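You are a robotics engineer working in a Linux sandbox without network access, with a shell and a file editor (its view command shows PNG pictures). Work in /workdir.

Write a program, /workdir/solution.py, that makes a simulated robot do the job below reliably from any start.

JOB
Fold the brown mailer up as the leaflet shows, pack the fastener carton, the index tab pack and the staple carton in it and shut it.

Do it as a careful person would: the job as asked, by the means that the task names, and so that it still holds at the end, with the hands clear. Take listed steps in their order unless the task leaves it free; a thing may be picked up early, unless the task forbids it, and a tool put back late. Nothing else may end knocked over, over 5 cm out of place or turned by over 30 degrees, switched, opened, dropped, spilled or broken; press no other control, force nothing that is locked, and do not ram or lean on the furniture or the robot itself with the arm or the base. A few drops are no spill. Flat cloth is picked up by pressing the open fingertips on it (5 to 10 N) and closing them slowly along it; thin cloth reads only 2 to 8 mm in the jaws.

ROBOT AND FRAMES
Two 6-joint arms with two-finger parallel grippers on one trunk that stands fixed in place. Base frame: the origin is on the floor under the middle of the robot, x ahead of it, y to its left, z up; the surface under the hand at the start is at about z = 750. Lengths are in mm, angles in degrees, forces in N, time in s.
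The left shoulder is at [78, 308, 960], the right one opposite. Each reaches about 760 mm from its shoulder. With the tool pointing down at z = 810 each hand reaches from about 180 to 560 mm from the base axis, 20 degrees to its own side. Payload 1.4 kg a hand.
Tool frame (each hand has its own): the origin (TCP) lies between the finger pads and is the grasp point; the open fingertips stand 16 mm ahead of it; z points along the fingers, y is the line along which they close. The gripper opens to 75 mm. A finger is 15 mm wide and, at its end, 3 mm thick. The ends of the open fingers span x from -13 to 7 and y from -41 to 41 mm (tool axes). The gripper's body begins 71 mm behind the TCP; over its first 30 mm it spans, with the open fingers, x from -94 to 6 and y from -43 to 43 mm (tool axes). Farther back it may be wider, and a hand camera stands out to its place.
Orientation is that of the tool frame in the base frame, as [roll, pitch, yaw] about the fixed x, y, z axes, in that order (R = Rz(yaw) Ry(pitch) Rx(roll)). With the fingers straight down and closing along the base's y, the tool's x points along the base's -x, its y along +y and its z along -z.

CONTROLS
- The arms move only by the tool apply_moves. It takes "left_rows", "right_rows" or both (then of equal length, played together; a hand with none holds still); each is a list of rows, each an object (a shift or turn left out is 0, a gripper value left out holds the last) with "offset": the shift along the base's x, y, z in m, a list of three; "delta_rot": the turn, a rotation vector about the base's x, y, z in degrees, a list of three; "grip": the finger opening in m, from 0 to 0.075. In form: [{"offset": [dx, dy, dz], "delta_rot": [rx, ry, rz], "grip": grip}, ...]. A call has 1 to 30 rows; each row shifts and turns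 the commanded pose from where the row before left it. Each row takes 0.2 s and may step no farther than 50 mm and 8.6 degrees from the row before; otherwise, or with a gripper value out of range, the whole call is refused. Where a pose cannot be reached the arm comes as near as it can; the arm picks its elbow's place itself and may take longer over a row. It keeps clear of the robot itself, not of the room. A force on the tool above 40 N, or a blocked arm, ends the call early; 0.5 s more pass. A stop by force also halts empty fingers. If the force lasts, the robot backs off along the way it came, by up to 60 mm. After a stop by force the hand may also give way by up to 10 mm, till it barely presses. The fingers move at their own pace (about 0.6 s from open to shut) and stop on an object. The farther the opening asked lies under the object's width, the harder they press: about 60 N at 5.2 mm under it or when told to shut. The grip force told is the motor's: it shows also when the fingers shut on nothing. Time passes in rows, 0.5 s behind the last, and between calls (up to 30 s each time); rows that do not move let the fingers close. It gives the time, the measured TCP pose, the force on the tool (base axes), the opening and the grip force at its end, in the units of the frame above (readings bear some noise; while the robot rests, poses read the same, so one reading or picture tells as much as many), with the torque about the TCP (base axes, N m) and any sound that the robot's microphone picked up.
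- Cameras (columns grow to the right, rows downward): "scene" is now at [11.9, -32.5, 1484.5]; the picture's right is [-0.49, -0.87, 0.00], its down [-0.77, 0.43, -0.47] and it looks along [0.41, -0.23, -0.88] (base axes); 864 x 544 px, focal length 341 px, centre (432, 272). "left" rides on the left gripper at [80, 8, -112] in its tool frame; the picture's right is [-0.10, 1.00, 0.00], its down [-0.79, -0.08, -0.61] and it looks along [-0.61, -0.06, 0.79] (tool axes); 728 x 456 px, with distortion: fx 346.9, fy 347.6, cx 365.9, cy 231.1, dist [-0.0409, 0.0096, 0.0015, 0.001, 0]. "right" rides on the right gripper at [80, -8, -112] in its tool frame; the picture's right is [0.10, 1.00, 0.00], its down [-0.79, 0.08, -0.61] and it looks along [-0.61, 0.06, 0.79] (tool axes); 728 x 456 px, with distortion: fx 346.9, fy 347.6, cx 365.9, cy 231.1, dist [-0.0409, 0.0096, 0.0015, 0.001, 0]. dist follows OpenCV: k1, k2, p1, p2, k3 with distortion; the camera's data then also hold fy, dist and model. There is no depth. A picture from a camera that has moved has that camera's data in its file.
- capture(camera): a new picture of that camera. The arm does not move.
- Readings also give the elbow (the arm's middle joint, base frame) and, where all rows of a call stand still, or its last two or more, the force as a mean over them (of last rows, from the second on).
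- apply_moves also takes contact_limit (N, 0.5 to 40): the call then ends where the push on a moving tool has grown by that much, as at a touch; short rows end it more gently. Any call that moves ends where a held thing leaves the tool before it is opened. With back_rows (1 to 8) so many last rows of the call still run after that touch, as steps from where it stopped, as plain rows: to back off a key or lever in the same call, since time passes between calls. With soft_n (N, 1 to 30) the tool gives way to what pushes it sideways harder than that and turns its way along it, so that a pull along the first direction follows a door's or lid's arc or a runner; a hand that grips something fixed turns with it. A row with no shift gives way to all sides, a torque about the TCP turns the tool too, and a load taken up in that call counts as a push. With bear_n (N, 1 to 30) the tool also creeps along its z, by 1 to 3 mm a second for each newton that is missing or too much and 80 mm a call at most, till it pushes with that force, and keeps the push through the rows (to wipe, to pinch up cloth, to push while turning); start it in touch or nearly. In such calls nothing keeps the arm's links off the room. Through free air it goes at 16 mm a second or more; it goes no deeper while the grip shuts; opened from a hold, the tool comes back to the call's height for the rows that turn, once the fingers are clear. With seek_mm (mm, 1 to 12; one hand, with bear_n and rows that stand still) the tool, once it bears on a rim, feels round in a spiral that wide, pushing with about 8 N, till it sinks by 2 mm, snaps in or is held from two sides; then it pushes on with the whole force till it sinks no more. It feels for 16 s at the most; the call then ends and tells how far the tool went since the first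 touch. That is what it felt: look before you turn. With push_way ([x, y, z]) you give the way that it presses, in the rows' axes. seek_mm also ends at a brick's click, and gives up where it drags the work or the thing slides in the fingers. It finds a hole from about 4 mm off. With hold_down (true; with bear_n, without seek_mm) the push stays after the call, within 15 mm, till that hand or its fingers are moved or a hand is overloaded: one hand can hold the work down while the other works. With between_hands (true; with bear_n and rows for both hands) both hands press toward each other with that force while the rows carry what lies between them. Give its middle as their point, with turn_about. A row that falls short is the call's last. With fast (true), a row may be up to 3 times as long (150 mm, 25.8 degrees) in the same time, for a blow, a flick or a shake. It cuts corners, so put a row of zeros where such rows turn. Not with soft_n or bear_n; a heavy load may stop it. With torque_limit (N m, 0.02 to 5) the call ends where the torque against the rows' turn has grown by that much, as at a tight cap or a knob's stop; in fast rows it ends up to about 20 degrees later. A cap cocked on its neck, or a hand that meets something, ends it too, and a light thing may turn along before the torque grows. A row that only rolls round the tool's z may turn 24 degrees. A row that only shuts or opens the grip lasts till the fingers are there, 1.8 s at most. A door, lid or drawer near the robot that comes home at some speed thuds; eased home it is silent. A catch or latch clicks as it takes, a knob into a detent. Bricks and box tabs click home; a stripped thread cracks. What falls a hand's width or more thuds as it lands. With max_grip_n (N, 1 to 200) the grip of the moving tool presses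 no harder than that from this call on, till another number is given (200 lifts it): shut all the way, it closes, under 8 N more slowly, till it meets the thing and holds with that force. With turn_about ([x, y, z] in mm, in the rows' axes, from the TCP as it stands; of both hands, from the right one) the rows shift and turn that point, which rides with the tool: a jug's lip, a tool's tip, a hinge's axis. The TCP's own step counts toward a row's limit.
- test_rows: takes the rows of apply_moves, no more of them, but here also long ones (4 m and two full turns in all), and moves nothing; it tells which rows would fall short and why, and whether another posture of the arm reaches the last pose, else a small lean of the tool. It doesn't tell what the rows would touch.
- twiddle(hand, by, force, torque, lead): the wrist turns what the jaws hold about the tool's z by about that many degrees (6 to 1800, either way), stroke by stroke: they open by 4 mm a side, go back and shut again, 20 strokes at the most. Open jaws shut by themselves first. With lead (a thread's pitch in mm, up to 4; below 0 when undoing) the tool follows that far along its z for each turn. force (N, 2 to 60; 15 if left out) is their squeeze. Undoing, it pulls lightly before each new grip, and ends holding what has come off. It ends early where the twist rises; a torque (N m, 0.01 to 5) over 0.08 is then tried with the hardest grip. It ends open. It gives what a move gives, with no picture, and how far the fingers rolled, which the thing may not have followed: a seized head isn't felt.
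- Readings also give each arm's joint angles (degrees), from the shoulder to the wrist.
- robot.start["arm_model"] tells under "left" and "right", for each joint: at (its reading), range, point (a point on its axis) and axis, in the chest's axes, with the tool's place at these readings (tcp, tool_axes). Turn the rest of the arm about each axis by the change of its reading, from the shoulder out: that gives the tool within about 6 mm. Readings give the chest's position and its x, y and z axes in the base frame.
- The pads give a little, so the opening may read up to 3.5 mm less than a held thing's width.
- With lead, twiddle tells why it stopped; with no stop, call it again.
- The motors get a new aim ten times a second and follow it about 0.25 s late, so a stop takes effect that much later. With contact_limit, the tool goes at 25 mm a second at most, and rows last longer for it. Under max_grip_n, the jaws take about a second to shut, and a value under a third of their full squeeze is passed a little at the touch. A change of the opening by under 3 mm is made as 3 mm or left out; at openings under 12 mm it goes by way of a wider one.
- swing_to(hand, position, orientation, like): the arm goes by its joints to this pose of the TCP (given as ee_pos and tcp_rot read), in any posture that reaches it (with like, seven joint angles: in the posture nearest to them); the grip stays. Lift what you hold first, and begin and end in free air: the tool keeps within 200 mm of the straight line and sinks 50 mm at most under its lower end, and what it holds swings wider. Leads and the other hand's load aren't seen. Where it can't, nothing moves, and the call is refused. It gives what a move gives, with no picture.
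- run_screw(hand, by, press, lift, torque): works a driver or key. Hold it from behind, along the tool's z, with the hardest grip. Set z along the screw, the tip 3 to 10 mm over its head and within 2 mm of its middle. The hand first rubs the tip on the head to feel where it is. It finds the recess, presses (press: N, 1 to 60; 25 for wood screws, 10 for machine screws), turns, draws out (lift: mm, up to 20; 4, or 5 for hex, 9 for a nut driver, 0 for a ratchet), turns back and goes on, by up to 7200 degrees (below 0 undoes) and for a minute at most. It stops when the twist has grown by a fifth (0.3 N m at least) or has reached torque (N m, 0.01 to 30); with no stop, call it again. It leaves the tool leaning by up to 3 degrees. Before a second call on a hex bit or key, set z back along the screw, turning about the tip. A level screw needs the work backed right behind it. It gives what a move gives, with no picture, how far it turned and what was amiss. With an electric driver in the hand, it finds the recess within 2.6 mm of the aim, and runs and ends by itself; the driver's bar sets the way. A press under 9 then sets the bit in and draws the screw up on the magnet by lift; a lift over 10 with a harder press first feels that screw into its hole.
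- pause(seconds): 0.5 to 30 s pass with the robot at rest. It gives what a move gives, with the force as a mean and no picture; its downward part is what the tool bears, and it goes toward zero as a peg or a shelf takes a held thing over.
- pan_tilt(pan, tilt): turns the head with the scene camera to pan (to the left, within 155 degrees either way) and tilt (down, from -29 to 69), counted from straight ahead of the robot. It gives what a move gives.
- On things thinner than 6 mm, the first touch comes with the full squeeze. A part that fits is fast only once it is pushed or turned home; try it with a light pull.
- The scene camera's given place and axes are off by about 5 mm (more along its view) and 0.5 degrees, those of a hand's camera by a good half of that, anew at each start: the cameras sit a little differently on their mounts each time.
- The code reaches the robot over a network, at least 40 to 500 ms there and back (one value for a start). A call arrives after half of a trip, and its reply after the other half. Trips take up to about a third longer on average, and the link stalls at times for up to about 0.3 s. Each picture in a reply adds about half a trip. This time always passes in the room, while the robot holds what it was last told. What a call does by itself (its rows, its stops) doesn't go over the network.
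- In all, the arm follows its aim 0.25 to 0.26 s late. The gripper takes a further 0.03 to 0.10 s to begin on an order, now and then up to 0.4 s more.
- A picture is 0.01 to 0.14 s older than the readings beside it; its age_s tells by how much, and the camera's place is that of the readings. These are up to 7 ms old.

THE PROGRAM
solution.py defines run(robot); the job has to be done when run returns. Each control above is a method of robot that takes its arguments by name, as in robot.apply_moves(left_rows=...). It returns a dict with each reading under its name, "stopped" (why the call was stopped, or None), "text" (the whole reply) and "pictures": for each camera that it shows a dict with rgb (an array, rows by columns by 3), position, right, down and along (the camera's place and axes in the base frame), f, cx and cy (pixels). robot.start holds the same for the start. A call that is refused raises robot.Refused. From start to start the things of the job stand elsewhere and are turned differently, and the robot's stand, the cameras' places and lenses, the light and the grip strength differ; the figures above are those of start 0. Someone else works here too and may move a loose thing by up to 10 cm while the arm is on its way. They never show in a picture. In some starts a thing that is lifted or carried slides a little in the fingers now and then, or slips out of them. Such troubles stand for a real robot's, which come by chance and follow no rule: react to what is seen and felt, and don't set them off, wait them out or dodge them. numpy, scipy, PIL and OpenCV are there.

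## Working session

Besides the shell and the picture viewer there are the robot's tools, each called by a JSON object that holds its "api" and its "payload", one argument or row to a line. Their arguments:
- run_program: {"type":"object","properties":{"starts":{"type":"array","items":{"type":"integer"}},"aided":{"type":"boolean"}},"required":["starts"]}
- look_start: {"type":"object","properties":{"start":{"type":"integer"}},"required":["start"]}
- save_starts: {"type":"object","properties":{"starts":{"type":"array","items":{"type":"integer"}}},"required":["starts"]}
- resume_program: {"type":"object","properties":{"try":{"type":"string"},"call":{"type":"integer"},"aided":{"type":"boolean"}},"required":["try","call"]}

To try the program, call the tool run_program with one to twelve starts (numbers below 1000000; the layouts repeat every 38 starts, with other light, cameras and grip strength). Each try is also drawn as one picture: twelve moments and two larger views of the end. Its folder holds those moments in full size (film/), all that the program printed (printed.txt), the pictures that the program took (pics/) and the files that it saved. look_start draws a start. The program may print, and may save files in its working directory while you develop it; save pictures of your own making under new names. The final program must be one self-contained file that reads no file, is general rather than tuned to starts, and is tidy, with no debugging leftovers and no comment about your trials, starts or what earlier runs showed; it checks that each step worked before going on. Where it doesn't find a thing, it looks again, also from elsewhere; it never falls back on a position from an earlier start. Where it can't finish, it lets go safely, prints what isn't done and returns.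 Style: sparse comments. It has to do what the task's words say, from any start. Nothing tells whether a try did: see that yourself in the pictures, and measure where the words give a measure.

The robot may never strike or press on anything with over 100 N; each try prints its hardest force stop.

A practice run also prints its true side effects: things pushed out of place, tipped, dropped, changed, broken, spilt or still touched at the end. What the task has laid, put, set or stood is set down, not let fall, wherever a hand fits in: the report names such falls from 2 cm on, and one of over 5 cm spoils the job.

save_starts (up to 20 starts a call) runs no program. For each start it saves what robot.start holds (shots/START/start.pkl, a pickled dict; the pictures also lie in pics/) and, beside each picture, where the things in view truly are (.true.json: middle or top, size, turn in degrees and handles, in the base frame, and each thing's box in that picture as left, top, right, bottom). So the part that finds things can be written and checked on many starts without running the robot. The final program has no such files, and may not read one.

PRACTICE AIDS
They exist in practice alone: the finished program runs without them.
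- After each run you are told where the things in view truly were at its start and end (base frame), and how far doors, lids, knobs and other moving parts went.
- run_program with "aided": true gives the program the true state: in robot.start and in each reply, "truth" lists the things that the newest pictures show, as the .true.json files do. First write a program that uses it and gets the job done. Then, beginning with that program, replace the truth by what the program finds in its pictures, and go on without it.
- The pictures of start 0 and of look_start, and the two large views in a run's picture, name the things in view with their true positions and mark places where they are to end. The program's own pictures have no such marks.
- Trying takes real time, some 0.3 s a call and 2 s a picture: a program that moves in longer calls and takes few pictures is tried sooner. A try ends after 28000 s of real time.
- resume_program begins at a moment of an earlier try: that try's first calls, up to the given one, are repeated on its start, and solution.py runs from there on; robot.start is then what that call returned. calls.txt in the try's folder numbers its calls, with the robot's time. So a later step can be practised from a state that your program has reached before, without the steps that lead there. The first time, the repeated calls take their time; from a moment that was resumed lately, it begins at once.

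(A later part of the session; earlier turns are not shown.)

```bash
cd /workdir; dev/g 066 85 300 350 | grep -v "stops so far"; echo; for s in 82 86 93; do grep -E "upright|rolling|deep|squeezed|pressed" runs/066_start$s/out.txt | head -9 | sed -E 's/ (F|B|lfe|rfe|lbe|rbe|lo|ro|lt|rt|li|ri)=(89|90)\.[0-9]//g; s/  +/ /g' | cut -c1-200; echo; done
```

```text
#300 689s pressed 3 0: M=398,-240,751 -96 t0 B=86.5 rfe=98.3 rbe=87.1 lt=72.1 li=101.2 L[-87.6 -42.1 78.9]o16 R[96. 31.7 35.3]o2
#301 692s pressed 14 0: M=398,-240,752 -96 t0 B=86.5 rfe=98.3 rbe=87.1 lt=72.1 li=101.2 L[-87.6 -43.3 76.2]o16 R[96.1 31.6 35.3]o2
#302 694s pressed 14 0: M=398,-239,751 -96 t0 B=86.5 rfe=98.3 rbe=86.8 li=76.1 L[-85.4 -41.6 74.3]o24 R[95.7 31.5 35.3]o2
#303 697s pressed 19 0: M=398,-239,751 -96 t0 B=86.5 rfe=98.3 rbe=86.8 li=76.1 L[-86.8 -42.4 72.2]o24 R[95.7 31.5 35.3]o2
#307 704s squeezed: M=396,-239,752 -95 t0 B=86.5 rfe=98.3 rbe=87.9 lt=69.5 li=110.6 L[-88.6 6.7 17.8]o9 R[94.6 30.9 35.5]o2
#310 711s pressed 3 0: M=397,-238,751 -96 t0 B=86.2 rfe=98.3 rbe=86.9 lt=72.0 li=101.5 L[-87.8 -33.8 78.6]o16 R[94.5 30.8 35.5]o2
#311 714s pressed 14 0: M=397,-238,751 -96 t0 B=86.2 rfe=98.3 rbe=86.8 lt=72.0 li=101.4 L[-88.5 -34.5 76.2]o16 R[94.6 30.8 35.5]o2
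#312 717s pressed 14 0: M=397,-238,751 -96 t0 B=86.2 rfe=98.3 rbe=86.5 lt=71.5 li=101.8 L[-87.9 -34.3 76.1]o17 R[94.3 30.7 35.4]o2
#313 720s pressed 19 0: M=397,-238,751 -96 t0 B=86.2 lfe=91.8 rfe=98.3 lbe=91.8 rbe=86.5 lt=70.6 li=103.0 L[-89.2 -34.6 74.3]o15 R[94.3 30.8 35.4]o2
#316 727s squeezed: M=397,-237,752 -95 t0 B=86.2 rfe=98.2 rbe=87.1 lt=69.4 li=110.7 L[-91.1 3.9 19.2]o9 R[93.8 30.9 35.6]o2
#319 734s pressed 3 0: M=400,-235,751 -98 t0 B=86.0 rfe=98.2 rbe=84.7 lt=72.3 li=100.7 L[-92.7 -40.2 78.8]o16 R[93.6 30.8 35.6]o2
#320 737s pressed 14 0: M=400,-235,752 -98 t0 B=86.0 rfe=98.2 rbe=84.6 lt=72.6 li=100.4 L[-93.6 -40.7 76.4]o16 R[93.7 30.7 35.5]o2
#321 739s pressed 14 0: M=400,-235,751 -98 t0 B=86.0 rfe=98.2 rbe=84.4 lt=71.9 li=101.0 L[-93. -40.1 75.9]o18 R[93.5 30.7 35.5]o2
#322 742s pressed 19 0: M=400,-235,751 -98 t0 B=86.0 lfe=92.1 rfe=98.2 lbe=92.0 rbe=84.4 lt=71.1 li=101.9 L[-94.6 -41.4 73.3]o16 R[93.5 30.7 35.5]o2
#326 751s squeezed: M=393,-239,752 -94 t0 B=86.0 rfe=98.1 lt=68.8 li=111.3 L[-90.1 3.3 16.8]o9 R[93.2 30.6 35.6]o2
#329 758s pressed 3 0: M=394,-238,751 -94 t0 B=85.9 rfe=98.1 rbe=88.3 lt=70.3 li=104.0 L[-89.7 -47.9 79.2]o15 R[93.4 30.3 35.5]o2
#330 761s pressed 14 0: M=394,-238,751 -94 t0 B=85.9 rfe=98.1 rbe=88.3 lt=70.4 li=104.0 L[-90.8 -48.3 76.7]o15 R[93.4 30.3 35.5]o2
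#331 764s pressed 14 0: M=394,-238,751 -94 t0 B=85.9 rfe=98.1 rbe=88.0 lt=70.7 li=103.5 L[-90.6 -47.2 76.4]o17 R[93.3 30.2 35.4]o2
#332 766s pressed 19 0: M=394,-238,751 -94 t0 B=85.9 lfe=91.8 rfe=98.1 lbe=91.8 rbe=88.0 lt=70.0 li=104.3 L[-91. -47.7 75.2]o15 R[93.3 30.2 35.4]o2
#334 769s trouble: M=395,-239,751 -95 t0 B=85.8 rfe=98.1 rbe=87.8 lt=72.6 li=100.1 L[-88.8 14.7 15.7]o17 R[94.2 30.2 35.5]o2
#343 791s located [ 409.6 -274.9] -76.8 base=-3.0 back=87.6 0.18: M=368,-330,790 -78 t42 F=84.4 B=41.7 rfe=82.2 rbe=88.0 lo=50.4 lt=48.1 li=62.1 
#344 791s trouble: M=368,-330,790 -78 t42 F=84.4 B=41.7 rfe=82.2 rbe=88.0 lo=50.4 lt=48.1 li=62.1 
#345 791s located [ 408.3 -276. ] -75.6 base=-4.1 back=83.9 0.18: M=368,-330,790 -78 t42 F=84.4 B=41.7 rfe=82.2 rbe=88.0 lo=50.4 lt=48.1 li=62.1 
#346 791s trouble: M=368,-330,790 -78 t42 F=84.4 B=41.7 rfe=82.2 rbe=88.0 lo=50.4 lt=48.1 li=62.1 

#289 599s upright: M=407,-220,751 -96 t0 B=86.7 lfe=94.8 rfe=94.3 rbe=85.0 lo=84.5 lt=20.4 li=7.7 L[-85.6 -2.7 120.1]o0 R[93.4 29.1 39.7]o2
#292 602s rolling -0.3 -2.9: M=407,-220,751 -96 t0 lfe=94.8 rfe=94.2 lbe=93.6 rbe=85.3 lo=85.2 lt=76.7 li=13.7 L[-83.5 -3.3 64.7]o62 R[93.3 29.1 39.7]o2
#294 604s rolling -0.1 -1.5: M=407,-220,751 -96 t0 lfe=94.8 rfe=94.2 lbe=93.8 rbe=85.3 lo=83.2 li=16.4 L[-83.2 -3.5 56.2]o56 R[93.3 29.1 39.7]o2
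#296 605s rolling 0.4 7.7: M=407,-219,752 -96 t1 lfe=94.8 rfe=94.2 lbe=103.7 rbe=85.1 lt=84.8 li=24.9 L[-77.7 -1.1 55.6]o47 R[93. 29.1 39.7]o2
#297 607s deep: M=407,-219,751 -96 t0 lfe=92.1 rfe=94.2 rbe=85.1 lt=98.2 li=54.5 L[-80.2 -1.5 17.8]o37 R[93. 29.2 39.7]o2
#300 611s squeezed: M=406,-221,752 -95 t0 rfe=94.2 rbe=86.2 lt=69.9 li=110.2 L[-91.2 -5.3 17.9]o9 R[93.6 29.3 39.7]o2
#303 617s pressed 3 0: M=406,-221,751 -95 t0 B=86.6 rfe=94.2 rbe=86.2 lt=71.6 li=108.5 L[-91.1 -45.2 78.8]o9 R[93.4 29.4 39.6]o2
#304 620s pressed 14 0: M=406,-221,752 -95 t0 B=86.6 rfe=94.2 rbe=86.2 lt=80.2 li=100.1 L[-92.9 -44.7 76.1]o9 R[93.4 29.4 39.6]o2
#305 622s pressed 14 2: M=406,-220,751 -95 t0 B=86.6 rfe=94.2 rbe=85.9 L[-90.9 -44. 74.8]o17 R[92.7 29.1 39.3]o2

#261 539s upright: M=407,-237,751 -95 t0 B=88.1 lfe=93.5 rfe=95.9 rbe=87.3 lt=6.4 li=5.7 L[-86.9 1.7 116.7]o0 R[92.5 31.8 35.9]o2
#264 542s rolling -0.5 -4.6: M=405,-239,751 -93 t0 B=88.2 lfe=93.5 rfe=95.9 lbe=98.2 lo=80.0 lt=87.4 li=11.9 L[-82.8 -0.2 63.1]o62 R[92.7 31.6 35.9]o2
#266 544s rolling 0.0 0.7: M=405,-239,751 -93 t0 B=88.2 lfe=93.2 rfe=95.9 lbe=98.9 lo=81.0 li=16.4 L[-82.4 -0.7 58.2]o56 R[92.6 31.6 35.9]o2
#268 545s rolling 0.5 10.5: M=405,-238,753 -93 t2 lfe=93.2 rfe=95.8 lbe=112.4 lo=87.0 lt=80.8 li=29.0 L[-75.2 2.7 57.2]o47 R[92.4 31.5 35.8]o2
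#269 548s deep: M=406,-238,751 -94 t0 F=87.6 B=88.2 rfe=95.8 rbe=88.4 lt=94.4 li=68.4 L[-82.7 -2.5 6.3]o37 R[92.7 31.6 36.1]o2
#273 553s squeezed: M=407,-236,752 -95 t0 F=87.6 B=88.3 rfe=95.8 rbe=87.7 lt=71.7 li=108.5 L[-90.3 -1.3 9.5]o8 R[91.5 31.2 36. ]o2
#303 600s upright: M=394,-105,751 -93 t0 rfe=95.6 lt=82.6 rt=6.1 li=97.8 ri=5.3 L[-93. 4.1 21.8]o9 R[ 86.7 -0.9 113.2]o0
#306 604s rolling -0.5 -2.6: M=394,-105,751 -93 t0 rfe=95.6 ro=85.0 lt=82.7 rt=80.8 li=97.7 ri=12.1 L[-92.9 4.1 21.8]o9 R[81.6 -1.9 65. ]o62
#308 605s rolling -0.2 -1.4: M=394,-105,751 -93 t0 rfe=96.0 ro=84.0 lt=82.7 rt=85.4 li=97.7 ri=25.8 L[-92.9 4.2 21.7]o9 R[78.5 -0.8 54.6]o56

#271 551s upright: M=410,-229,751 -90 t0 B=86.5 lfe=94.9 rfe=95.2 lbe=96.3 lt=7.2 li=6.2 L[-85.8 -2.1 113.8]o0 R[92.3 32.6 39.8]o2
#274 555s rolling -0.3 -2.7: M=407,-232,751 -88 t0 F=87.5 B=86.5 lfe=94.9 rfe=95.1 lbe=96.3 rbe=91.7 lo=86.2 lt=77.7 li=12.6 L[-79.9 -1.8 64.9]o62 R[92.7 32.6 39.8]o2
#276 556s rolling 0.1 1.6: M=407,-232,752 -88 t1 F=87.5 B=87.1 lfe=94.9 rfe=95.1 lbe=106.9 rbe=91.6 lo=86.4 li=12.3 L[-79. -1.8 58. ]o56 R[92.8 32.5 39.9]o2
#280 559s rolling 1.7 11.3: M=408,-231,753 -89 t1 F=87.5 B=88.0 lfe=94.9 rfe=95.1 lbe=113.7 lt=81.8 li=24.0 L[-74.7 0.7 57.9]o46 R[92.5 32.5 39.8]o2
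#281 561s deep: M=408,-231,751 -89 t0 F=87.5 rfe=95.1 lt=97.7 li=58.5 L[-76.2 -5.1 5.9]o37 R[92.5 32.4 39.9]o2
#285 568s squeezed: M=409,-231,752 -89 t0 B=86.6 rfe=95.0 lt=70.0 li=110.1 L[-89.1 -2.5 12.1]o9 R[93. 32. 39.8]o2
#288 574s pressed 3 0: M=409,-231,751 -90 t0 B=86.6 rfe=95.0 lt=69.8 li=110.2 L[-90.2 -43. 78.9]o9 R[93.5 31.7 39.7]o2
#289 576s pressed 14 0: M=408,-231,752 -90 t0 B=86.6 rfe=95.0 lt=70.5 li=109.6 L[-90.6 -43.9 76.3]o9 R[93.5 31.6 39.7]o2
#290 578s pressed 14 0: M=408,-231,751 -90 t0 B=86.6 rfe=95.0 lt=69.8 li=108.9 L[-88.4 -43.3 76. ]o17 R[93.5 31.6 39.6]o2
```

```bash
cd /workdir; for d in runs/064_start7* runs/066_start*; do echo "$d $(grep -E 'survey' $d/out.txt | tail -1 | cut -d' ' -f4-6) | $(grep -E 'peeled' $d/out.txt | grep -oE ' B=[0-9.]+' | tr -d '\n') | $(grep -E 'pinned (left|right)' $d/out.txt | head -2| grep -oE '[LR]\[[^]]*\]' | tr -d '\n') | $(grep -E 'wedged [0-9]|lifted' $d/out.txt | head -4 | sed -E 's/.*(wedged|lifted)[^:]*:.* t[0-9]+//; s/(F|lfe|rfe)=[-0-9.]+//g; s/L\[-[45][0-9]\.[^]]*\]o[0-9]//; s/R\[ ?4[0-9]\.[^]]*\]o0//; s/lbe=9[0-9]\.[0-9]//' | tr -s ' ' | tr '\n' ';')"; done | cut -c6-330
```

```text
064_start76 4 4 0.84 |  B=36.6 | L[-29.5  80.8  -7.3]R[43.1 23.5 -0.5] |  B=9.7 L[-144.6 103.5 -0.2]o0 ; B=12.2 lbe=70.5 L[-110.2 95.7 51.8]o0 ; B=10.6 R[139.9 101.2 2. ]o0; B=11.2 rbe=55.0 R[117.4 92.9 47.3]o0;
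064_start77 4 4 0.64 |  B=36.5 | L[-29.3  80.9  -7.4]R[43.8 23.2  0.5] |  B=8.8 L[-143.8 103.1 -1.4]o0 ; B=11.5 lbe=30.8 L[-102.3 95.1 62. ]o0 ; B=10.6 R[141.2 105.4 1.9]o0; B=11.5 rbe=62.8 R[112.8 95.6 50.3]o0;
064_start78 4 4 0.63 |  B=36.6 | L[-28.2  81.2  -7.3]R[42.6 21.   0.4] |  B=9.7 L[-142.8 103.5 -1.5]o0 ; B=11.9 lbe=63.4 L[-113.9 96.2 48.5]o0 ; B=10.7 R[142.7 101.8 2.5]o0; B=9.8 rbe=62.6 R[114.8 94.3 49.7]o0;
064_start79 4 4 0.83 |  B=37.5 | L[-29.8  82.3  -6.4]R[43.8 24.3  2.1] |  B=10.6 L[-145.1 100.7 -1. ]o0 ; B=12.6 lbe=73.7 L[-109.4 92.3 56.1]o0 ; R[143.2 102.1 2.5]o0; B=10.5 rbe=59.3 R[118.1 93.7 48.7]o0;
066_start82 4 4 0.66 |  B=42.4 | L[-30.5  81.3  -6.6]R[43.8 23.7  0.3] |  B=12.0 L[-144.4 101.1 -2.3]o0 ; B=14.6 lbe=73.1 L[-109.5 89.6 54. ]o0 ; R[142. 104.6 0.5]o0; B=15.8 rbe=61.4 R[114.1 92.3 49.8]o0;
066_start83 4 4 0.68 |  B=37.4 | L[-29.1  85.5  -5.7]R[44.5 24.   0.2] |  B=10.2 L[-143.6 101.3 -1.7]o0 ; B=12.6 lbe=68.2 L[-110.6 94.9 48.7]o0 ; B=11.0 R[142. 101.2 1.4]o0; B=11.3 rbe=58.1 R[117.2 92.9 47.3]o0;
066_start84 4 4 0.81 |  B=41.9 | L[-27.4  79.9  -9.8]R[41.8 22.8  1.9] |  B=12.6 L[-142.3 104.3 -0.4]o0 ; B=14.8 lbe=68.8 L[-110.9 92.8 54.6]o0 ; R[141.2 101.9 2.8]o0; B=13.6 rbe=62.3 R[113.4 91.1 50.4]o0;
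066_start85 4 4 0.77 |  B=41.8 | L[-28.9  82.6  -7.2]R[44.  22.6  1.1] |  B=12.9 L[-142.4 102.2 -0.8]o0 ; B=15.0 lbe=67.3 L[-112. 92.9 54.3]o0 ; R[143.1 101.7 1.3]o0; B=14.4 rbe=59.4 R[117.6 89.7 47.3]o0;
066_start86 4 4 0.56 |  B=36.9 | L[-28.4  80.8  -8.8]R[45.6 23.8  1.2] |  B=10.0 L[-158.9 101.3 -1.6]o0 ; B=10.1 L[-142.9 103.5 -0.5]o0 ; B=11.8 lbe=65.3 L[-113.2 95. 50.4]o0 ; B=10.8 R[141.5 101.2 3.4]o0;
066_start87 4 4 0.98 |  B=36.8 | L[-31.4  83.6  -5.1]R[44.1 23.9 -1.6] |  B=10.0 L[-145.4 102.4 -1.4]o0 ; B=11.9 lbe=67.4 L[-112.7 96.6 49.6]o0 ; B=10.8 R[141.3 102.9 -0.6]o0; B=11.9 rbe=64.4 R[111.6 93.8 49.2]o0;
066_start88 4 4 0.74 |  B=37.1 | L[-28.6  84.   -5.7]R[44.4 23.2  0.7] |  B=10.7 L[-141.4 102.5 -1.2]o0 ; B=13.0 lbe=68.6 L[-110. 94. 53.9]o0 ; B=11.6 R[143.6 103.6 0.4]o0; B=12.3 rbe=60.4 R[117.3 94.5 48. ]o0;
066_start89 4 4 1.49 |  B=32.8 | L[-28.   82.8  -7. ]R[42.6 21.2 -7.4] |  B=9.0 L[-147.1 101.8 -1.3]o0 ; B=10.8 lbe=71.3 L[-112. 95.6 51.8]o0 ; B=9.3 R[146.6 103.5 1.6]o0; B=9.2 R[111. 90.5 47.6]o0;
066_start90 4 4 0.70 |  B=36.0 | L[-28.2  74.3 -10.6]R[44.5 23.7  1.7] |  B=8.4 L[-144.2 107.2 -2.1]o0 ; B=12.5 lbe=69.0 L[-111.6 96.1 52.2]o0 ; B=10.4 R[141.2 103.8 4.5]o0; B=10.0 rbe=60.3 R[113.6 95.4 49.7]o0;
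066_start91 4 4 0.74 |  B=36.8 | L[-29.2  78.5 -10.1]R[43.7 22.8  0.5] |  B=9.3 L[-144.5 102.8 -2.2]o0 ; B=11.9 lbe=71.0 L[-109.7 96.2 51.9]o0 ; B=10.4 R[141.8 102.7 2.4]o0; B=9.0 rbe=55.9 R[118.7 95.6 45.9]o0;
066_start92 4 4 0.85 |  B=37.1 | L[-29.8  83.4  -6.5]R[44.1 23.   1.1] |  B=10.0 L[-142.9 101.3 -1.1]o0 ; B=12.8 lbe=66.9 L[-111.8 92.9 52.3]o0 ; B=11.3 R[142.4 100.4 1.5]o0; B=11.6 rbe=59.4 R[116.9 91.8 48.2]o0;
066_start93 4 4 0.72 |  B=37.0 | L[-28.   80.5  -7.4]R[44.9 23.8  0.6] |  B=9.7 L[-143.4 103.7 -0.1]o0 ; B=11.7 lbe=68.1 L[-111.1 97.1 52.4]o0 ; R[145.2 104.1 10.4]o0; B=10.6 R[110.5 90.9 46.9]o0;
```

```bash
cd /workdir; dev/g 066 89 0 120 | cut -c1-150; cat src/a_base.py | sed -n 60,254p
```

```text
#23 57s survey 4 4 0.65 [343.3 -64.6] -104.3: M=356,-57,751 -102 t0 
#24 57s leaflet 897.0: M=356,-57,751 -102 t0 
#36 86s dragged [ 369.4 -214.3] -58.6: M=390,-206,752 -56 t0 
#50 113s dragged [ 387.9 -228.1] -54.2: M=409,-219,752 -52 t0 
#72 174s survey 4 4 1.54 [ 400.9 -221.3] -52.6: M=409,-219,752 -52 t0 
== checkpoint s1 at call 72
#95 243s survey 4 4 1.17 [ 389.9 -231.4] -54.1: M=409,-219,752 -52 t0 
#96 243s leaflet 897.0: M=409,-219,752 -52 t0 
#118 320s survey 4 4 1.49 [ 401.4 -219.9] -52.6: M=409,-219,752 -52 t0 
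#120 329s pinned left: M=409,-219,752 -52 t0 L[-28. 82.8 -7. ]o0
== checkpoint s2 at call 142
== checkpoint s3 at call 171
== checkpoint s4 at call 202
== checkpoint s5 at call 234
TB check:219 < crease_back_ear:519 < <lambda>:971 < wrapped:65
Trouble with the right back ear: the right back ear is not folded far enough.
TB check:219 < crease_back_ear:519 < <lambda>:971 < wrapped:65
Trouble with the right back ear: the right back ear is not folded far enough.
TB check:219 < crease_back_ear:519 < <lambda>:971 < wrapped:65
Trouble with the right back ear: the right back ear is not folded far enough.
TB check:219 < crease_back_ear:519 < <lambda>:971 < wrapped:65
Trouble with the right back ear: the right back ear is not folded far enough.
Not done: the right back ear, the back wall and the left side, the right side, packing the fastener carton, packing the index tab pack, packing the st
def from_rotvec(w):
    return Rotation.from_rotvec(w, degrees=True).as_matrix()


def frame(p=(0, 0, 0), R=np.eye(3)):
    T = np.eye(4)
    T[:3, :3], T[:3, 3] = R, p
    return T


def inv(T):
    return frame(-T[:3, :3].T @ T[:3, 3], T[:3, :3].T)


def apply(T, P):
    return np.asarray(P, float) @ T[:3, :3].T + T[:3, 3]


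def flat(x, y, yaw, z=TABLE):
    return frame((x, y, z), rz(yaw))


def yaw_of(T):
    return np.degrees(np.arctan2(T[1, 0], T[0, 0]))


def gap(A, B):
    """Distance (mm) and angle (degrees) between two frames."""
    c = (np.trace(A[:3, :3].T @ B[:3, :3]) - 1) / 2
    return np.linalg.norm(A[:3, 3] - B[:3, 3]), np.degrees(np.arccos(np.clip(c, -1, 1)))


def blend(A, B, t, about=(0, 0, 0)):
    R = from_rotvec(t * to_rotvec(B[:3, :3] @ A[:3, :3].T)) @ A[:3, :3]
    return frame((1 - t) * apply(A, about) + t * apply(B, about) - R @ vec(*about), R)


def shifted(T, d):
    return frame(T[:3, 3] + d, T[:3, :3])


# ---------------------------------------------------------------- arm and hand

LIMITS = np.array([[-148, 173], [-88, 118], [24, 175], [-88, 88], [2, 178], [-118, 118]], float)
STIFFNESS = vec(80, 80, 80, 10, 10, 10)
MOST_GIVE = 14.5
MIRROR = np.diag([1., -1, 1, 1])
SHOULDER = vec(60, -300, 960)
FLANGE = np.array([[0, 0, 1.], [0, 1, 0], [-1, 0, 0]])
DOWN = np.diag([-1., 1, -1])
TIP = vec(6, 0, 16)
# Sections of a finger: z, x of its back edge, thickness. Its straight edge lies at x = 6.5.
FIN = [(16, -3, 3), (3, -16, 5), (-13, -32, 7.5), (-26, -45, 13), (-37, -60, 17.5), (-45, -94, 21),
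       (-53, -94, 24), (-70, -94, 24)]


def forward(hand, q):
    R = rz(q[0])
    p = SHOULDER + R @ vec(20, 0, 0)
    for turn, link in ((q[1], (0, 0, 264)), (q[2] - 90, (245, 0, 60)), (q[3], (74, 0, 0))):
        R = R @ ry(turn)
        p = p + R @ vec(*link)
    R = R @ rz(90 - q[4]) @ rx(q[5])
    T = frame(p + R @ vec(166.3, 0, -44), R @ FLANGE)
    return MIRROR @ T @ MIRROR if hand == 'left' else T


def inverse(hand, T):
    """Joint angles for a tool pose; out of reach, the elbow's angle comes out under its limit."""
    if hand == 'left':
        T = MIRROR @ T @ MIRROR
    R = T[:3, :3]
    w = T[:3, 3] - 166.3 * R[:, 2] - 44 * R[:, 0] - SHOULDER
    q1 = np.degrees(np.arctan2(w[1], w[0]))
    M = rz(-q1) @ R @ FLANGE.T
    q5 = np.degrees(np.arccos(np.clip(M[1, 0], -1, 1)))
    pitch = np.degrees(np.arctan2(-M[2, 0], M[0, 0]))
    N = rz(q5 - 90) @ ry(-pitch) @ M
    q6 = np.degrees(np.arctan2(N[2, 1], N[1, 1]))
    x, z = np.hypot(w[0], w[1]) - 20 - 74 * cosd(pitch), w[2] + 74 * sind(pitch)
    fore = np.hypot(245, 60)
    c = (x * x + z * z - 264 ** 2 - fore ** 2) / (2 * 264 * fore)
    bend = np.arccos(np.clip(c, -1, 1))
    q2 = np.degrees(np.arctan2(x, z) - np.arctan2(fore * np.sin(bend), 264 + fore * np.cos(bend)))
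    q3 = np.degrees(bend + np.arctan2(60, 245)) - 100 * max(c - 1, 0)
    return vec(q1, q2, q3, wrap(pitch - q2 - q3 + 90), q5, q6)


def levers(hand, q, point):
    """How far a point of the tool goes for a radian of each joint."""
    p = apply(forward(hand, q), point)
    return np.array([apply(forward(hand, q + e), point) - p for e in .01 * np.eye(6)]) / np.radians(.01)


def give(hand, q, force, point):
    """How far the soft joints' commands must lie off for a point of the tool to push with a force."""
    if not np.any(force):
        return np.zeros(6)
    off = np.degrees(levers(hand, q, point) @ force / 1000 / STIFFNESS)
    return off * min(1, MOST_GIVE / np.abs(off).max())


def slack(q):
    return min((q - LIMITS[:, 0]).min(), (LIMITS[:, 1] - q).min())


def camera_mount(hand):
    s = 1 if hand == 'left' else -1
    along, right = unit((-80, -8 * s, 104)), unit((-8 * s, 80, 0))
    return frame((80, 7.85 * s, -111), np.c_[right, np.cross(along, right), along])


def hand_solids(opening):
    solids = []
    for s in (1, -1):
        rings = [np.array([(x, s * (opening / 2 + y), z) for x in (back, 6.5) for y in (0, thick)])
                 for z, back, thick in FIN]
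        solids += [np.vstack(pair) for pair in zip(rings, rings[1:])]
    return solids + [np.array([(x, y, z) for x in (-94, 6) for y in (-43, 43) for z in (-65, -85)], float)]


def heading(hand, p):
    return np.degrees(np.arctan2(p[1] - (300 if hand == 'left' else -300), p[0] - 60))


def leaning(hand, p, lean=0, roll=0, point=(0, 0, 0)):
    """A point of the tool at p, the fingers leant away from the shoulder and rolled about their own axis."""
    R = rz(heading(hand, p)) @ ry(-lean) @ DOWN @ rz(roll)
    return frame(p - R @ vec(*point), R)


def stance(tu, tv, spin):
    """Fingers down with their sloping backs toward the azimuth spin, then tipped toward (tu, tv), in degrees."""
    return from_rotvec((tv, -tu, 0)) @ rz(spin) @ DOWN


class Arm:
    """What is known of one arm: its joints' offsets, play and friction, and its camera's seat."""
    PLAY = vec(.3, .05, 0, .1, .18, .08)

    def __init__(self, hand, reply):
        self.hand = hand
        self.offset = np.zeros(6)
        self.mount = camera_mount(hand)
        self.way, self.rub, self.bias, self.trim = np.zeros((4, 6))
        self.read(reply)
        self.stay()
        self.grip = self.opening
        self.point = vec(2, 0, 16)

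    def stay(self):
        self.command, self.aim, self.push = self.reading, self.q.copy(), np.zeros(3)

    def read(self, reply):
        h = self.hand
        self.reading = frame(reply[h + '_ee_pos'],
                             Rotation.from_euler('xyz', reply[h + '_tcp_rot'], degrees=True).as_matrix())
        self.q = inverse(h, self.reading)
        self.opening = reply[h + '_opening']
        self.force = vec(*reply[h + '_contact_force'])

    def true_joints(self, q):
        return q + self.offset - self.PLAY * self.way

    @property
    def pose(self):
        return forward(self.hand, self.true_joints(self.q))

    @property
    def goal(self):
        return forward(self.hand, self.aim + self.offset)

    @property
    def short(self):
        """The way from the working point to its goal."""
        return apply(self.goal, self.point) - apply(self.pose, self.point)

    def joints_for(self, T):
        return inverse(self.hand, T) - self.offset

    @property
    def miss(self):
        return self.aim + self.offset - self.true_joints(self.q)

    def lead(self, q, way):
        """How far each joint's command has to run ahead of it; friction and sag grow with its load."""
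        upper, fore, hand = sind(q[1]), cosd(q[1] + q[2] - 104), cosd(q[1] + q[2] + q[3] - 90)
        load = vec(0, upper + .55 * fore + .2 * hand, fore + .3 * hand, hand, 0, 0)
        friction = vec(.43, .41, .22, 1.26, 1.03, 1) + vec(0, 1.14, .85, .34, 0, 0) * np.abs(load)
        return way * (friction + self.rub + self.PLAY) - vec(0, .19, .24, 0, 0, 0) * load + self.bias + self.trim

    def learn(self):
        """After a way through free air, splits what each joint missed into a lasting and a passing part."""
        miss = np.clip(self.miss, -1, 1) * (np.abs(self.way) == 1)
        self.rub, self.bias, self.trim = self.rub + .04 * miss * self.way, self.bias + .06 * miss, .45 * miss
```

```bash
cd /workdir; cat src/c_cam.py
```

```text
from b_box import *


# ---------------------------------------------------------------- pictures

def sample(img, uv, border=None):
    shape = uv.shape[:-1]
    uv = uv.reshape(1, -1, 2) if uv.ndim == 2 else uv
    how = dict(borderMode=cv2.BORDER_REPLICATE) if border is None else dict(borderValue=border)
    out = cv2.remap(img, uv.astype(np.float32), None, cv2.INTER_LINEAR, **how)
    return out.reshape(shape + img.shape[2:])


class View:
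    """A picture with its camera; T is the best known pose, told the one that the robot gave."""

    def __init__(self, name, data):
        self.name = name
        self.rgb = data['rgb']
        self.h, self.w = self.rgb.shape[:2]
        u, _, vt = np.linalg.svd(np.array([data['right'], data['down'], data['along']], float).T)
        self.T = self.told = frame(data['position'], u @ vt)
        self.f = vec(data['f'], data.get('fy', data['f']))
        self.centre = vec(data['cx'], data['cy'])
        self.dist = vec(*data.get('dist', [0] * 5))
        self.soft = cv2.GaussianBlur(self.rgb.astype(np.float32), (0, 0), 0.7)
        self.hidden = np.zeros((self.h, self.w), np.float32)

    def project(self, P, T=None):
        T = self.T if T is None else T
        c = (P - T[:3, 3]) @ T[:3, :3]
        z = np.maximum(c[..., 2], 1e-3)
        x, y = c[..., 0] / z, c[..., 1] / z
        k1, k2, p1, p2, k3 = self.dist
        r2 = np.minimum(x * x + y * y, 3)
        k = 1 + r2 * (k1 + r2 * (k2 + r2 * k3))
        xy = np.stack([x * k + 2 * p1 * x * y + p2 * (r2 + 2 * x * x),
                       y * k + p1 * (r2 + 2 * y * y) + 2 * p2 * x * y], -1)
        return np.clip(xy * self.f + self.centre, -9000, 9000)

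    def on_level(self, uv, z):
        K = np.array([[self.f[0], 0, self.centre[0]], [0, self.f[1], self.centre[1]], [0, 0, 1]])
        n = cv2.undistortPoints(np.asarray(uv, float).reshape(-1, 1, 2), K, self.dist).reshape(-1, 2)
        d = np.c_[n, np.ones(len(n))] @ self.T[:3, :3].T
        return self.T[:3, 3] + d * ((z - self.T[2, 3]) / d[:, 2:])

    def shows(self, uv):
        inside = (uv > 3).all(-1) & (uv < (self.w - 4, self.h - 4)).all(-1)
        return inside & (sample(self.hidden, uv) < .5)

    def hide(self, solids, grow, T=None):
        mask = np.zeros((self.h, self.w), np.uint8)
        for P in solids:
            cv2.fillConvexPoly(mask, cv2.convexHull(self.project(P, T).astype(np.int32)), 1)
        mask = cv2.dilate(mask, np.ones((2 * grow + 1,) * 2, np.uint8))
        self.hidden = np.maximum(self.hidden, mask)

    def from_above(self, T, us, vs):
        """The picture laid out on the plane of the frame T; rows run along vs."""
        U, V = np.meshgrid(us, vs)
        return sample(self.soft, self.project(apply(T, np.stack([U, V, 0 * U], -1))), 0)

    def colour_at(self, P):
        uv = self.project(P)
        uv = uv[self.shows(uv)]
        if len(uv) < 5:
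            raise Trouble('the mailer is out of sight')
        return np.median(sample(self.soft, uv), 0)

    def likeness(self, colour, shaded=False):
        """How much each pixel looks like the card; in shade it is darker and warmer."""
        d = np.log(self.soft + 6) - np.log(colour + 6).astype(np.float32)
        light = d.mean(-1)
        tint = d - light[..., None]
        like = np.exp(-(tint ** 2).sum(-1) / (2 * .13 ** 2)) * np.clip((light + 1.1) / .6, 0, 1)
        if shaded:
            warm = np.exp(-((tint - (.13, 0, -.13)) ** 2).sum(-1) / (2 * .09 ** 2))
            like = np.maximum(like, warm * np.interp(light, (-1.55, -1.25, -.6, -.3), (0, 1, 1, 0)))
        return like.astype(np.float32)

    def learn_card(self, colour):
        self.log, self.like = np.log(self.soft + 6), self.likeness(colour, shaded=True)


# ---------------------------------------------------------------- the flat blank

NOTCH = arc((0, -126.2), 10, 90, 0) + [(89, -126.2)]
SLOTS = [[(84.5, v), (84.5, v + 22), (88.3, v + 22), (88.3, v), (84.5, v)] for v in (19.5, -41.5)]
RIM = [NOTCH, [(u, -v) for u, v in EAR[:0:-1]], [(145, -59), (162, -59)],
       [(164, -54.5), (234.5, -52.5), (234.5, -43)], [(234.5, -18), (234.5, 18)],
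       [(234.5, 43), (234.5, 52.5), (164, 54.5)], [(162, 59), (145, 59)], EAR[1:], WING[1:], [(78, 242)] + FLAP[1:] + [(0, 299.9)]]


def edge_points(chains, step=4):
    """Points along the right half's cut edges and their mirror images, with outward normals."""
    points, normals = [], []
    for chain in chains:
        for a, b in zip(np.array(chain[:-1], float), np.array(chain[1:], float)):
            n = max(1, round(np.linalg.norm(b - a) / step))
            t = unit(b - a)
            for k in range(n):
                p = a + (b - a) * (k + .5) / n
                for s in (1, -1):
                    points.append((s * p[0], p[1], CARD))
                    normals.append((s * t[1], -t[0], 0))
    return np.array(points), np.array(normals)


BLANK_EDGE, BLANK_NORMAL = edge_points(RIM + SLOTS)
BLANK_FACE = np.array([(u, v, CARD) for u in range(-70, 71, 10) for v in range(-100, 220, 10)], float)


def spot_blank(view):
    """Rough pose of the flat blank, by its outline in a top view of the desk."""
    step = 4.
    xs, ys = np.arange(-150, 1100, step), np.arange(-850, 700, step)
    top = view.from_above(flat(0, 0, 0, TABLE + CARD), xs, ys)
    light = np.log(top[..., 1] + top[..., 2] + 12)
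    n = 85
    best = (-np.inf,)
    for yaw in np.arange(-180, 180, 3.):
        stencil = np.zeros((2 * n + 1,) * 2, np.float32)
        for s in (1, -1):
            ij = np.rint((BLANK_EDGE - 6 * s * BLANK_NORMAL) @ rz(yaw).T / step).astype(int) + n
            np.add.at(stencil, (ij[:, 1], ij[:, 0]), s)
        score = cv2.matchTemplate(light, stencil, cv2.TM_CCORR)
        j, i = np.unravel_index(score.argmax(), score.shape)
        best = max(best, (score[j, i], xs[i + n], ys[j + n], yaw))
    return flat(*best[1:])


def swing_onto_blank(view, M, like, span=72):
    """Turns a camera's pose till the blank's outline roughly covers what the picture shows."""
    like = np.where(view.hidden > 0, np.nan, cv2.GaussianBlur(like, (0, 0), 3)).astype(np.float32)
    steps = np.arange(-span, span + 1, 4.)
    shifts = np.stack(np.meshgrid(steps, steps), -1).reshape(-1, 1, 2)
    inner, outer = (apply(M, (BLANK_EDGE + s * BLANK_NORMAL)[::3]) for s in (-4, 4))
    best = (-np.inf,)
    for roll in (-5, -2.5, 0, 2.5, 5):
        T = view.T @ frame(R=rz(roll))
        a, b = (sample(like, view.project(P, T)[None] + shifts, np.nan) for P in (inner, outer))
        score = np.nansum(a - b, 1)
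        best = max(best, (score.max(), roll, *shifts[score.argmax(), 0]))
    _, roll, du, dv = best
    tilt = np.degrees(vec(.9 * dv, -.85 * du, 0) / view.f[0])
    return view.T @ frame(R=rz(roll) @ from_rotvec(tilt))


def find_edges(view, like, colour, uv, normal, reach):
    """For each point, how far along its normal the card ends, and whether an end was seen."""
    s = np.arange(-reach - 2, reach + 2.1, .5)
    line = uv[:, None] + normal[:, None] * s[None, :, None]
    card, rgb = sample(like, line), sample(view.soft, line)
    strength = np.linalg.norm(rgb[:, 2:-6] - rgb[:, 6:-2], axis=-1) / np.linalg.norm(colour)
    strength *= np.clip(card[:, :-8] - .7 * card[:, 8:], 0, 1) * (sample(view.hidden, line)[:, 4:-4] < .5)
    s = s[4:-4]
    i, k = np.arange(len(uv)), np.argmax(strength * (1 - .4 * (s / reach) ** 2), 1)
    slope = np.linalg.norm(rgb[:, 3:-5] - rgb[:, 5:-3], axis=-1)
    w = np.maximum(slope - .5 * slope[i, k][:, None], 0) * (np.abs(s[None] - s[k][:, None]) <= 2)
    return (w * s).sum(1) / (w.sum(1) + 1e-9), (strength[i, k] > .06) & (k > 0) & (k < len(s) - 1)


def fit_blank(view, M, reaches, rough=False):
    """The camera's pose relative to the flat blank, and the share of its outline that agrees."""
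    colour = view.colour_at(apply(M, BLANK_FACE))
    like = view.likeness(colour)
    T = inv(M) @ (swing_onto_blank(view, M, like) if rough else view.T)
    for reach in reaches:
        uv = view.project(BLANK_EDGE, T)
        seen = view.shows(uv)
        if seen.sum() < 40:
            return T, 0.
        P, N, uv = BLANK_EDGE[seen], BLANK_NORMAL[seen], uv[seen]
        along = view.project(P + np.cross((0, 0, .5), N), T) - uv
        normal = along[:, ::-1] * (1, -1) / (np.linalg.norm(along, axis=1, keepdims=True) + 1e-9)
        normal *= np.sign((normal * (view.project(P + .5 * N, T) - uv)).sum(1, keepdims=True))
        d, found = find_edges(view, like, colour, uv, normal, reach)
        target = uv + normal * d[:, None]
        for _ in range(4):
            def miss(x):
                moved = frame(T[:3, 3] + x[:3], from_rotvec(x[3:]) @ T[:3, :3])
                return ((target - view.project(P, moved)) * normal).sum(1)
            r = miss(np.zeros(6))
            J = np.array([(r - miss(e)) / .05 for e in .05 * np.eye(6)]).T
            w = found / (1 + (r / max(.5, reach / 4)) ** 2)
            x = np.linalg.solve(J.T @ (J * w[:, None]) + np.diag([.02] * 3 + [.3] * 3), J.T @ (w * r))
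            T = frame(T[:3, 3] + x[:3], from_rotvec(x[3:]) @ T[:3, :3])
    return T, (found & (np.abs(r) < 1)).mean()


def find_fingertips(view, opening):
    """Where the two fingertips stand out against the card: (tool point, pixel) pairs."""
    mount = camera_mount(view.name)
    grey = view.soft.sum(-1)
    found = []
    for s in (1, -1):
        tip = vec(6, s * (opening / 2 + 1.5), 15.3)
        uv = view.project(tip, mount)
        u0, v0 = int(uv[0]) - 32, int(uv[1]) - 32
        patch = cv2.resize(grey[v0:v0 + 80, u0:u0 + 64], None, fx=4, fy=4, interpolation=cv2.INTER_CUBIC)
        bright, dark = np.percentile(patch, 70), np.percentile(patch[240:], 8)
        _, labels, stats, _ = cv2.connectedComponentsWithStats((patch < (bright + dark) / 2).astype(np.uint8))
        if bright < 1.6 * dark or len(stats) < 2:
            continue
        blob = labels == 1 + stats[1:, cv2.CC_STAT_AREA].argmax()
        top = np.flatnonzero(blob.any(1))[0]
        if top < 8 or top > 240 or not (16 < blob[top + 16].sum() < 64 and blob[top + 60].sum() < 130):
            continue
        u = np.nonzero(blob[top:top + 10])[1].mean()
        found.append((tip, vec(u0 + (u + .5) / 4 - .5, v0 + top / 4 - .5)))
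    return found


# ---------------------------------------------------------------- the mailer at any stage

def rims(step=5):
    """Points round each panel: owner, place, outward normal, and the panel whose crease it lies on."""
    found = []
    for k, (name, panel) in enumerate(PANELS.items()):
        for a, b, n in zip(*panel.sides()):
            count = round(np.linalg.norm(b - a) / step)
            for p in a + (b - a) * (np.arange(count)[:, None] + .5) / max(count, 1):
                crease = -1
                for j, (other, o) in enumerate(PANELS.items()):
                    on_line = o.outline[np.abs((o.outline - o.pivot[:2]) @ o.out[:2]) < .1] @ np.abs(o.out[1::-1])
                    if (name in (other, o.parent) and o.parent and abs((p - o.pivot[:2]) @ o.out[:2]) < .1
                            and on_line.min() < p @ np.abs(o.out[1::-1]) < on_line.max()):
                        crease = j
                found.append((k, *p, CARD / 2, *n, 0, crease))
    found = np.array(found)
    return found[:, 0].astype(int), found[:, 1:4], found[:, 4:7], found[:, 7].astype(int)


RIM_OWNER, RIM_POINT, RIM_NORMAL, RIM_CREASE = rims()
NAMES = list(PANELS)
SIDES = [panel.sides() for panel in PANELS.values()]


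def frames_of(M, folds):
    T = {None: M}
    for name, panel in PANELS.items():
        T[name] = T[panel.parent] @ panel.fold(folds.get(name, 0))
    return np.array([T[name] for name in NAMES])


def carried(F, P):
    return np.einsum('nij,nj->ni', F[:, :3, :3], P) + F[:, :3, 3]


def first_hit(F, eye, P):
    """The panel that the ray from the eye through each point meets first, or -1."""
    near, which = np.full(len(P), np.inf), np.full(len(P), -1)
    for k, (T, (A, _, N)) in enumerate(zip(F, SIDES)):
        o, d = apply(inv(T), eye), (P - eye) @ T[:3, :3]
        t = (np.copysign(CARD / 2, o[2]) + CARD / 2 - o[2]) / (d[:, 2] + 1e-9)
        inside = ((o[:2] + t[:, None] * d[:, :2]) @ N.T < (A * N).sum(1) + .6).all(1)
        hit = inside & (t > 0) & (t < near)
        near[hit], which[hit] = t[hit], k
    return which


class Edges:
    """The mailer's edges that should show in a picture."""

    def __init__(self, view, M, folds, only=None):
        F, eye = frames_of(M, folds), view.T[:3, 3]
        bent = np.array([abs(folds.get(name, 0)) > 30 for name in NAMES] + [True])
        keep = bent[RIM_CREASE] & (True if only is None else np.isin(RIM_OWNER, [NAMES.index(n) for n in only]))
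        owner, local, outward = RIM_OWNER[keep], RIM_POINT[keep], RIM_NORMAL[keep]
        P, face = carried(F[owner], local), F[owner, :3, 2]
        out = np.einsum('nij,nj->ni', F[owner, :3, :3], outward)
        ray = (P - eye) / np.linalg.norm(P - eye, axis=1, keepdims=True)
        across = np.cross(ray, np.cross(face, out))
        across *= np.sign((across * out).sum(1, keepdims=True)) / (np.linalg.norm(across, axis=1, keepdims=True) + 1e-9)
        lift = CARD / 2 * np.sign((across * face).sum(1))
        P, local = P + lift[:, None] * face, local + lift[:, None] * (0, 0, 1)
        pixel = np.linalg.norm(P - eye, axis=1, keepdims=True) / view.f[0]
        own = first_hit(F, eye, P - (CARD + pixel) * across) == owner
        beyond = first_hit(F, eye, P + (1.5 + 2 * pixel) * across)
        alike = (beyond >= 0) & (np.abs((F[beyond, :3, 2] * face).sum(1)) > .94)
        uv = view.project(P)
        keep = own & ~alike & view.shows(uv)
        self.owner, self.local, self.uv, self.clear = owner[keep], local[keep], uv[keep], beyond[keep] < 0
        along = view.project(P + .5 * np.cross(face, out))[keep] - self.uv
        self.normal = along[:, ::-1] * (1, -1) / (np.linalg.norm(along, axis=1, keepdims=True) + 1e-9)
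        self.normal *= np.sign((self.normal * (view.project(P + across)[keep] - self.uv)).sum(1, keepdims=True))
        self.view = view

    def strength(self, s):
        """How much each point's surroundings, s pixels farther out, look like the card's edge."""
        view = self.view
        line = self.uv[:, None] + self.normal[:, None] * np.asarray(s, float)[None, :, None]
        step = self.normal[:, None]
        a, b = sample(view.log, line - step), sample(view.log, line + step)
        inside, outside = sample(view.like, line - 2 * step), sample(view.like, line + 2 * step)
        cut = np.linalg.norm(a - b, axis=-1) * (sample(view.hidden, line) < .5)
        return cut * np.where(self.clear[:, None], np.clip(inside - .7 * outside, 0, 1), inside * outside)

    def find(self, reach):
        s = np.arange(-reach - 1, reach + 1.1, .5)
        e = self.strength(s)
        i, k = np.arange(len(e)), np.argmax(e * (1 - .4 * (s / reach) ** 2), 1)
        w = np.maximum(e - .6 * e[i, k][:, None], 0) * (np.abs(s[None] - s[k][:, None]) <= 2)
        self.target = self.uv + self.normal * ((w * s).sum(1) / (w.sum(1) + 1e-9))[:, None]
        self.found = (e[i, k] > .05) & (k > 0) & (k < len(s) - 1)

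    def miss(self, F):
        return ((self.target - self.view.project(carried(F[self.owner], self.local))) * self.normal).sum(1)

    def score(self):
        return (np.clip(self.strength((-.7, 0, .7)).max(1) / .15, 0, 1) - .4).sum() if len(self.uv) else 0


def family(name):
    return [name] + [n for child, panel in PANELS.items() if panel.parent == name for n in family(child)]


def fit_mailer(view, M, folds, loose, reaches=(8, 6, 4, 3, 2)):
    """Fits the mailer's place and the folds named in loose to a picture; also gives the share of edges that agree."""
    spread = vec(8, 8, 4, *[6] * len(loose))

    def state(x):
        return M @ frame((x[0], x[1], 0), rz(x[2])), {**folds, **{n: folds[n] + d for n, d in zip(loose, x[3:])}}

    x = 0 * spread
    for reach in reaches:
        edges = Edges(view, *state(x))
        if not len(edges.uv):
            raise Trouble('the mailer is out of sight')
        edges.find(reach)
        r = edges.miss(frames_of(*state(x)))
        J = np.array([(r - edges.miss(frames_of(*state(x + d)))) / .05 for d in .05 * np.eye(len(x))]).T
        step = 0 * x
        for _ in range(4):
            w = edges.found / (1 + ((r - J @ step) / max(.5, reach / 4)) ** 2)
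            step = np.linalg.solve(J.T @ (J * w[:, None]) + np.diag(spread ** -2), J.T @ (w * r) - x / spread ** 2)
        x = x + step
    return *state(x), (edges.found & (np.abs(r - J @ step) < 1)).mean()


def seek_mailer(view, M, folds):
    """Rough place of a mailer that has been moved, by its outline."""
    edges = Edges(view, M, folds)
    P = carried(frames_of(np.eye(4), folds)[edges.owner], edges.local)[edges.clear][::2]
    across, like = 3 * edges.normal[edges.clear][::2], cv2.GaussianBlur(view.like, (0, 0), 2)
    steps = np.arange(-140, 141, 7.)
    shifts = np.array([[(x, y, 0)] for x in steps for y in steps])
    best = (-np.inf,)
    for turn in range(-32, 33, 4):
        uv = view.project(apply(M @ frame(R=rz(turn)), P) + shifts)
        score = (sample(like, uv - across) - sample(like, uv + across)).sum(1)
        best = max(best, (score.max(), turn, score.argmax()))
    return shifted(M @ frame(R=rz(best[1])), shifts[best[2], 0])


def guesses(name):
    """The ways that a fold may lie, with those that go along with it."""
    if name == 'back':
        return [{'base': a * tipped, 'back': a} for tipped, most in ((0, 100), (1, 45)) for a in range(0, most, 3)]
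    if name == 'lid':
        return [{'lid': a, 'flap': np.interp(a, (70, 84), (63, 90))} for a in range(-9, 100, 3)]
    return [{name: a} for a in range(-39, 125, 3)]


# ---------------------------------------------------------------- the goods

# Each carton's size, and sums of red, green and blue that are positive for its colour.
GOODS = {'fastener carton': ((100, 42, 17), [(-.5, -.5, .76), (0, -1, .9)]),
         'index tab pack': ((85, 45, 16), [(-1.5, 2.23, -1), (1, -.88, 0)]),
         'staple carton': ((65, 38, 16), [(-1, .86, 0), (0, .93, -1)])}
BOARD = 8
COMPASS = np.array([(cosd(a), sind(a)) for a in range(0, 360, 10)])


def corners(size):
    return np.array([(a * size[0] / 2, b * size[1] / 2, c * size[2]) for a in (-1, 1) for b in (-1, 1) for c in (0, 1)])


def find_carton(view, name, level, near, within):
    """The frame of a lying carton's underside, by the outline of its colour; None where it doesn't show."""
    size, tests = GOODS[name]
    mask = (view.soft @ np.transpose(tests) > 2).all(-1) & (view.hidden < .5)
    mask = cv2.morphologyEx(mask.astype(np.uint8), cv2.MORPH_OPEN, np.ones((2, 2), np.uint8))
    glare = (view.soft[..., 2] > 140) & (view.soft[..., 2] > .88 * view.soft[..., 0])
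    best = (4.5, None)
    for joined in (mask, mask | glare):
        labels = cv2.connectedComponents(cv2.dilate(joined, np.ones((3, 3), np.uint8)))[1] * mask
        for k in 1 + np.flatnonzero(np.bincount(labels.ravel())[1:] > 40):
            hull = cv2.convexHull(np.argwhere(labels == k)[:, ::-1].astype(np.float32))[:, 0] - .5
            centre, (a, b), turn = cv2.minAreaRect(view.on_level(hull, level + size[2])[:, :2].astype(np.float32))
            farthest = hull[(hull @ COMPASS.T).argmax(0)]
            free = view.shows(farthest + 3 * COMPASS)
            if not (.7 < max(a, b) / size[0] < 1.6 and .6 < min(a, b) / size[1] < 2 and free.sum() > 20
                    and np.linalg.norm(np.subtract(centre, near)) < within):
                continue

            def miss(x):
                r = (view.project(apply(flat(*x, level), corners(size))) @ COMPASS.T).max(0) - (farthest * COMPASS).sum(1) - .5
                return np.where(r > 0, r / 2, r)[free]

            fit = least_squares(miss, (*centre, turn + 90 * (b > a)), loss='soft_l1', f_scale=.7)
            misfit = np.abs(fit.fun).mean() * np.linalg.norm(view.T[:3, 3] - (*centre, level)) / view.f[0]
            if misfit < best[0]:
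                best = (misfit, flat(*fit.x, level))
    return best[1]
```

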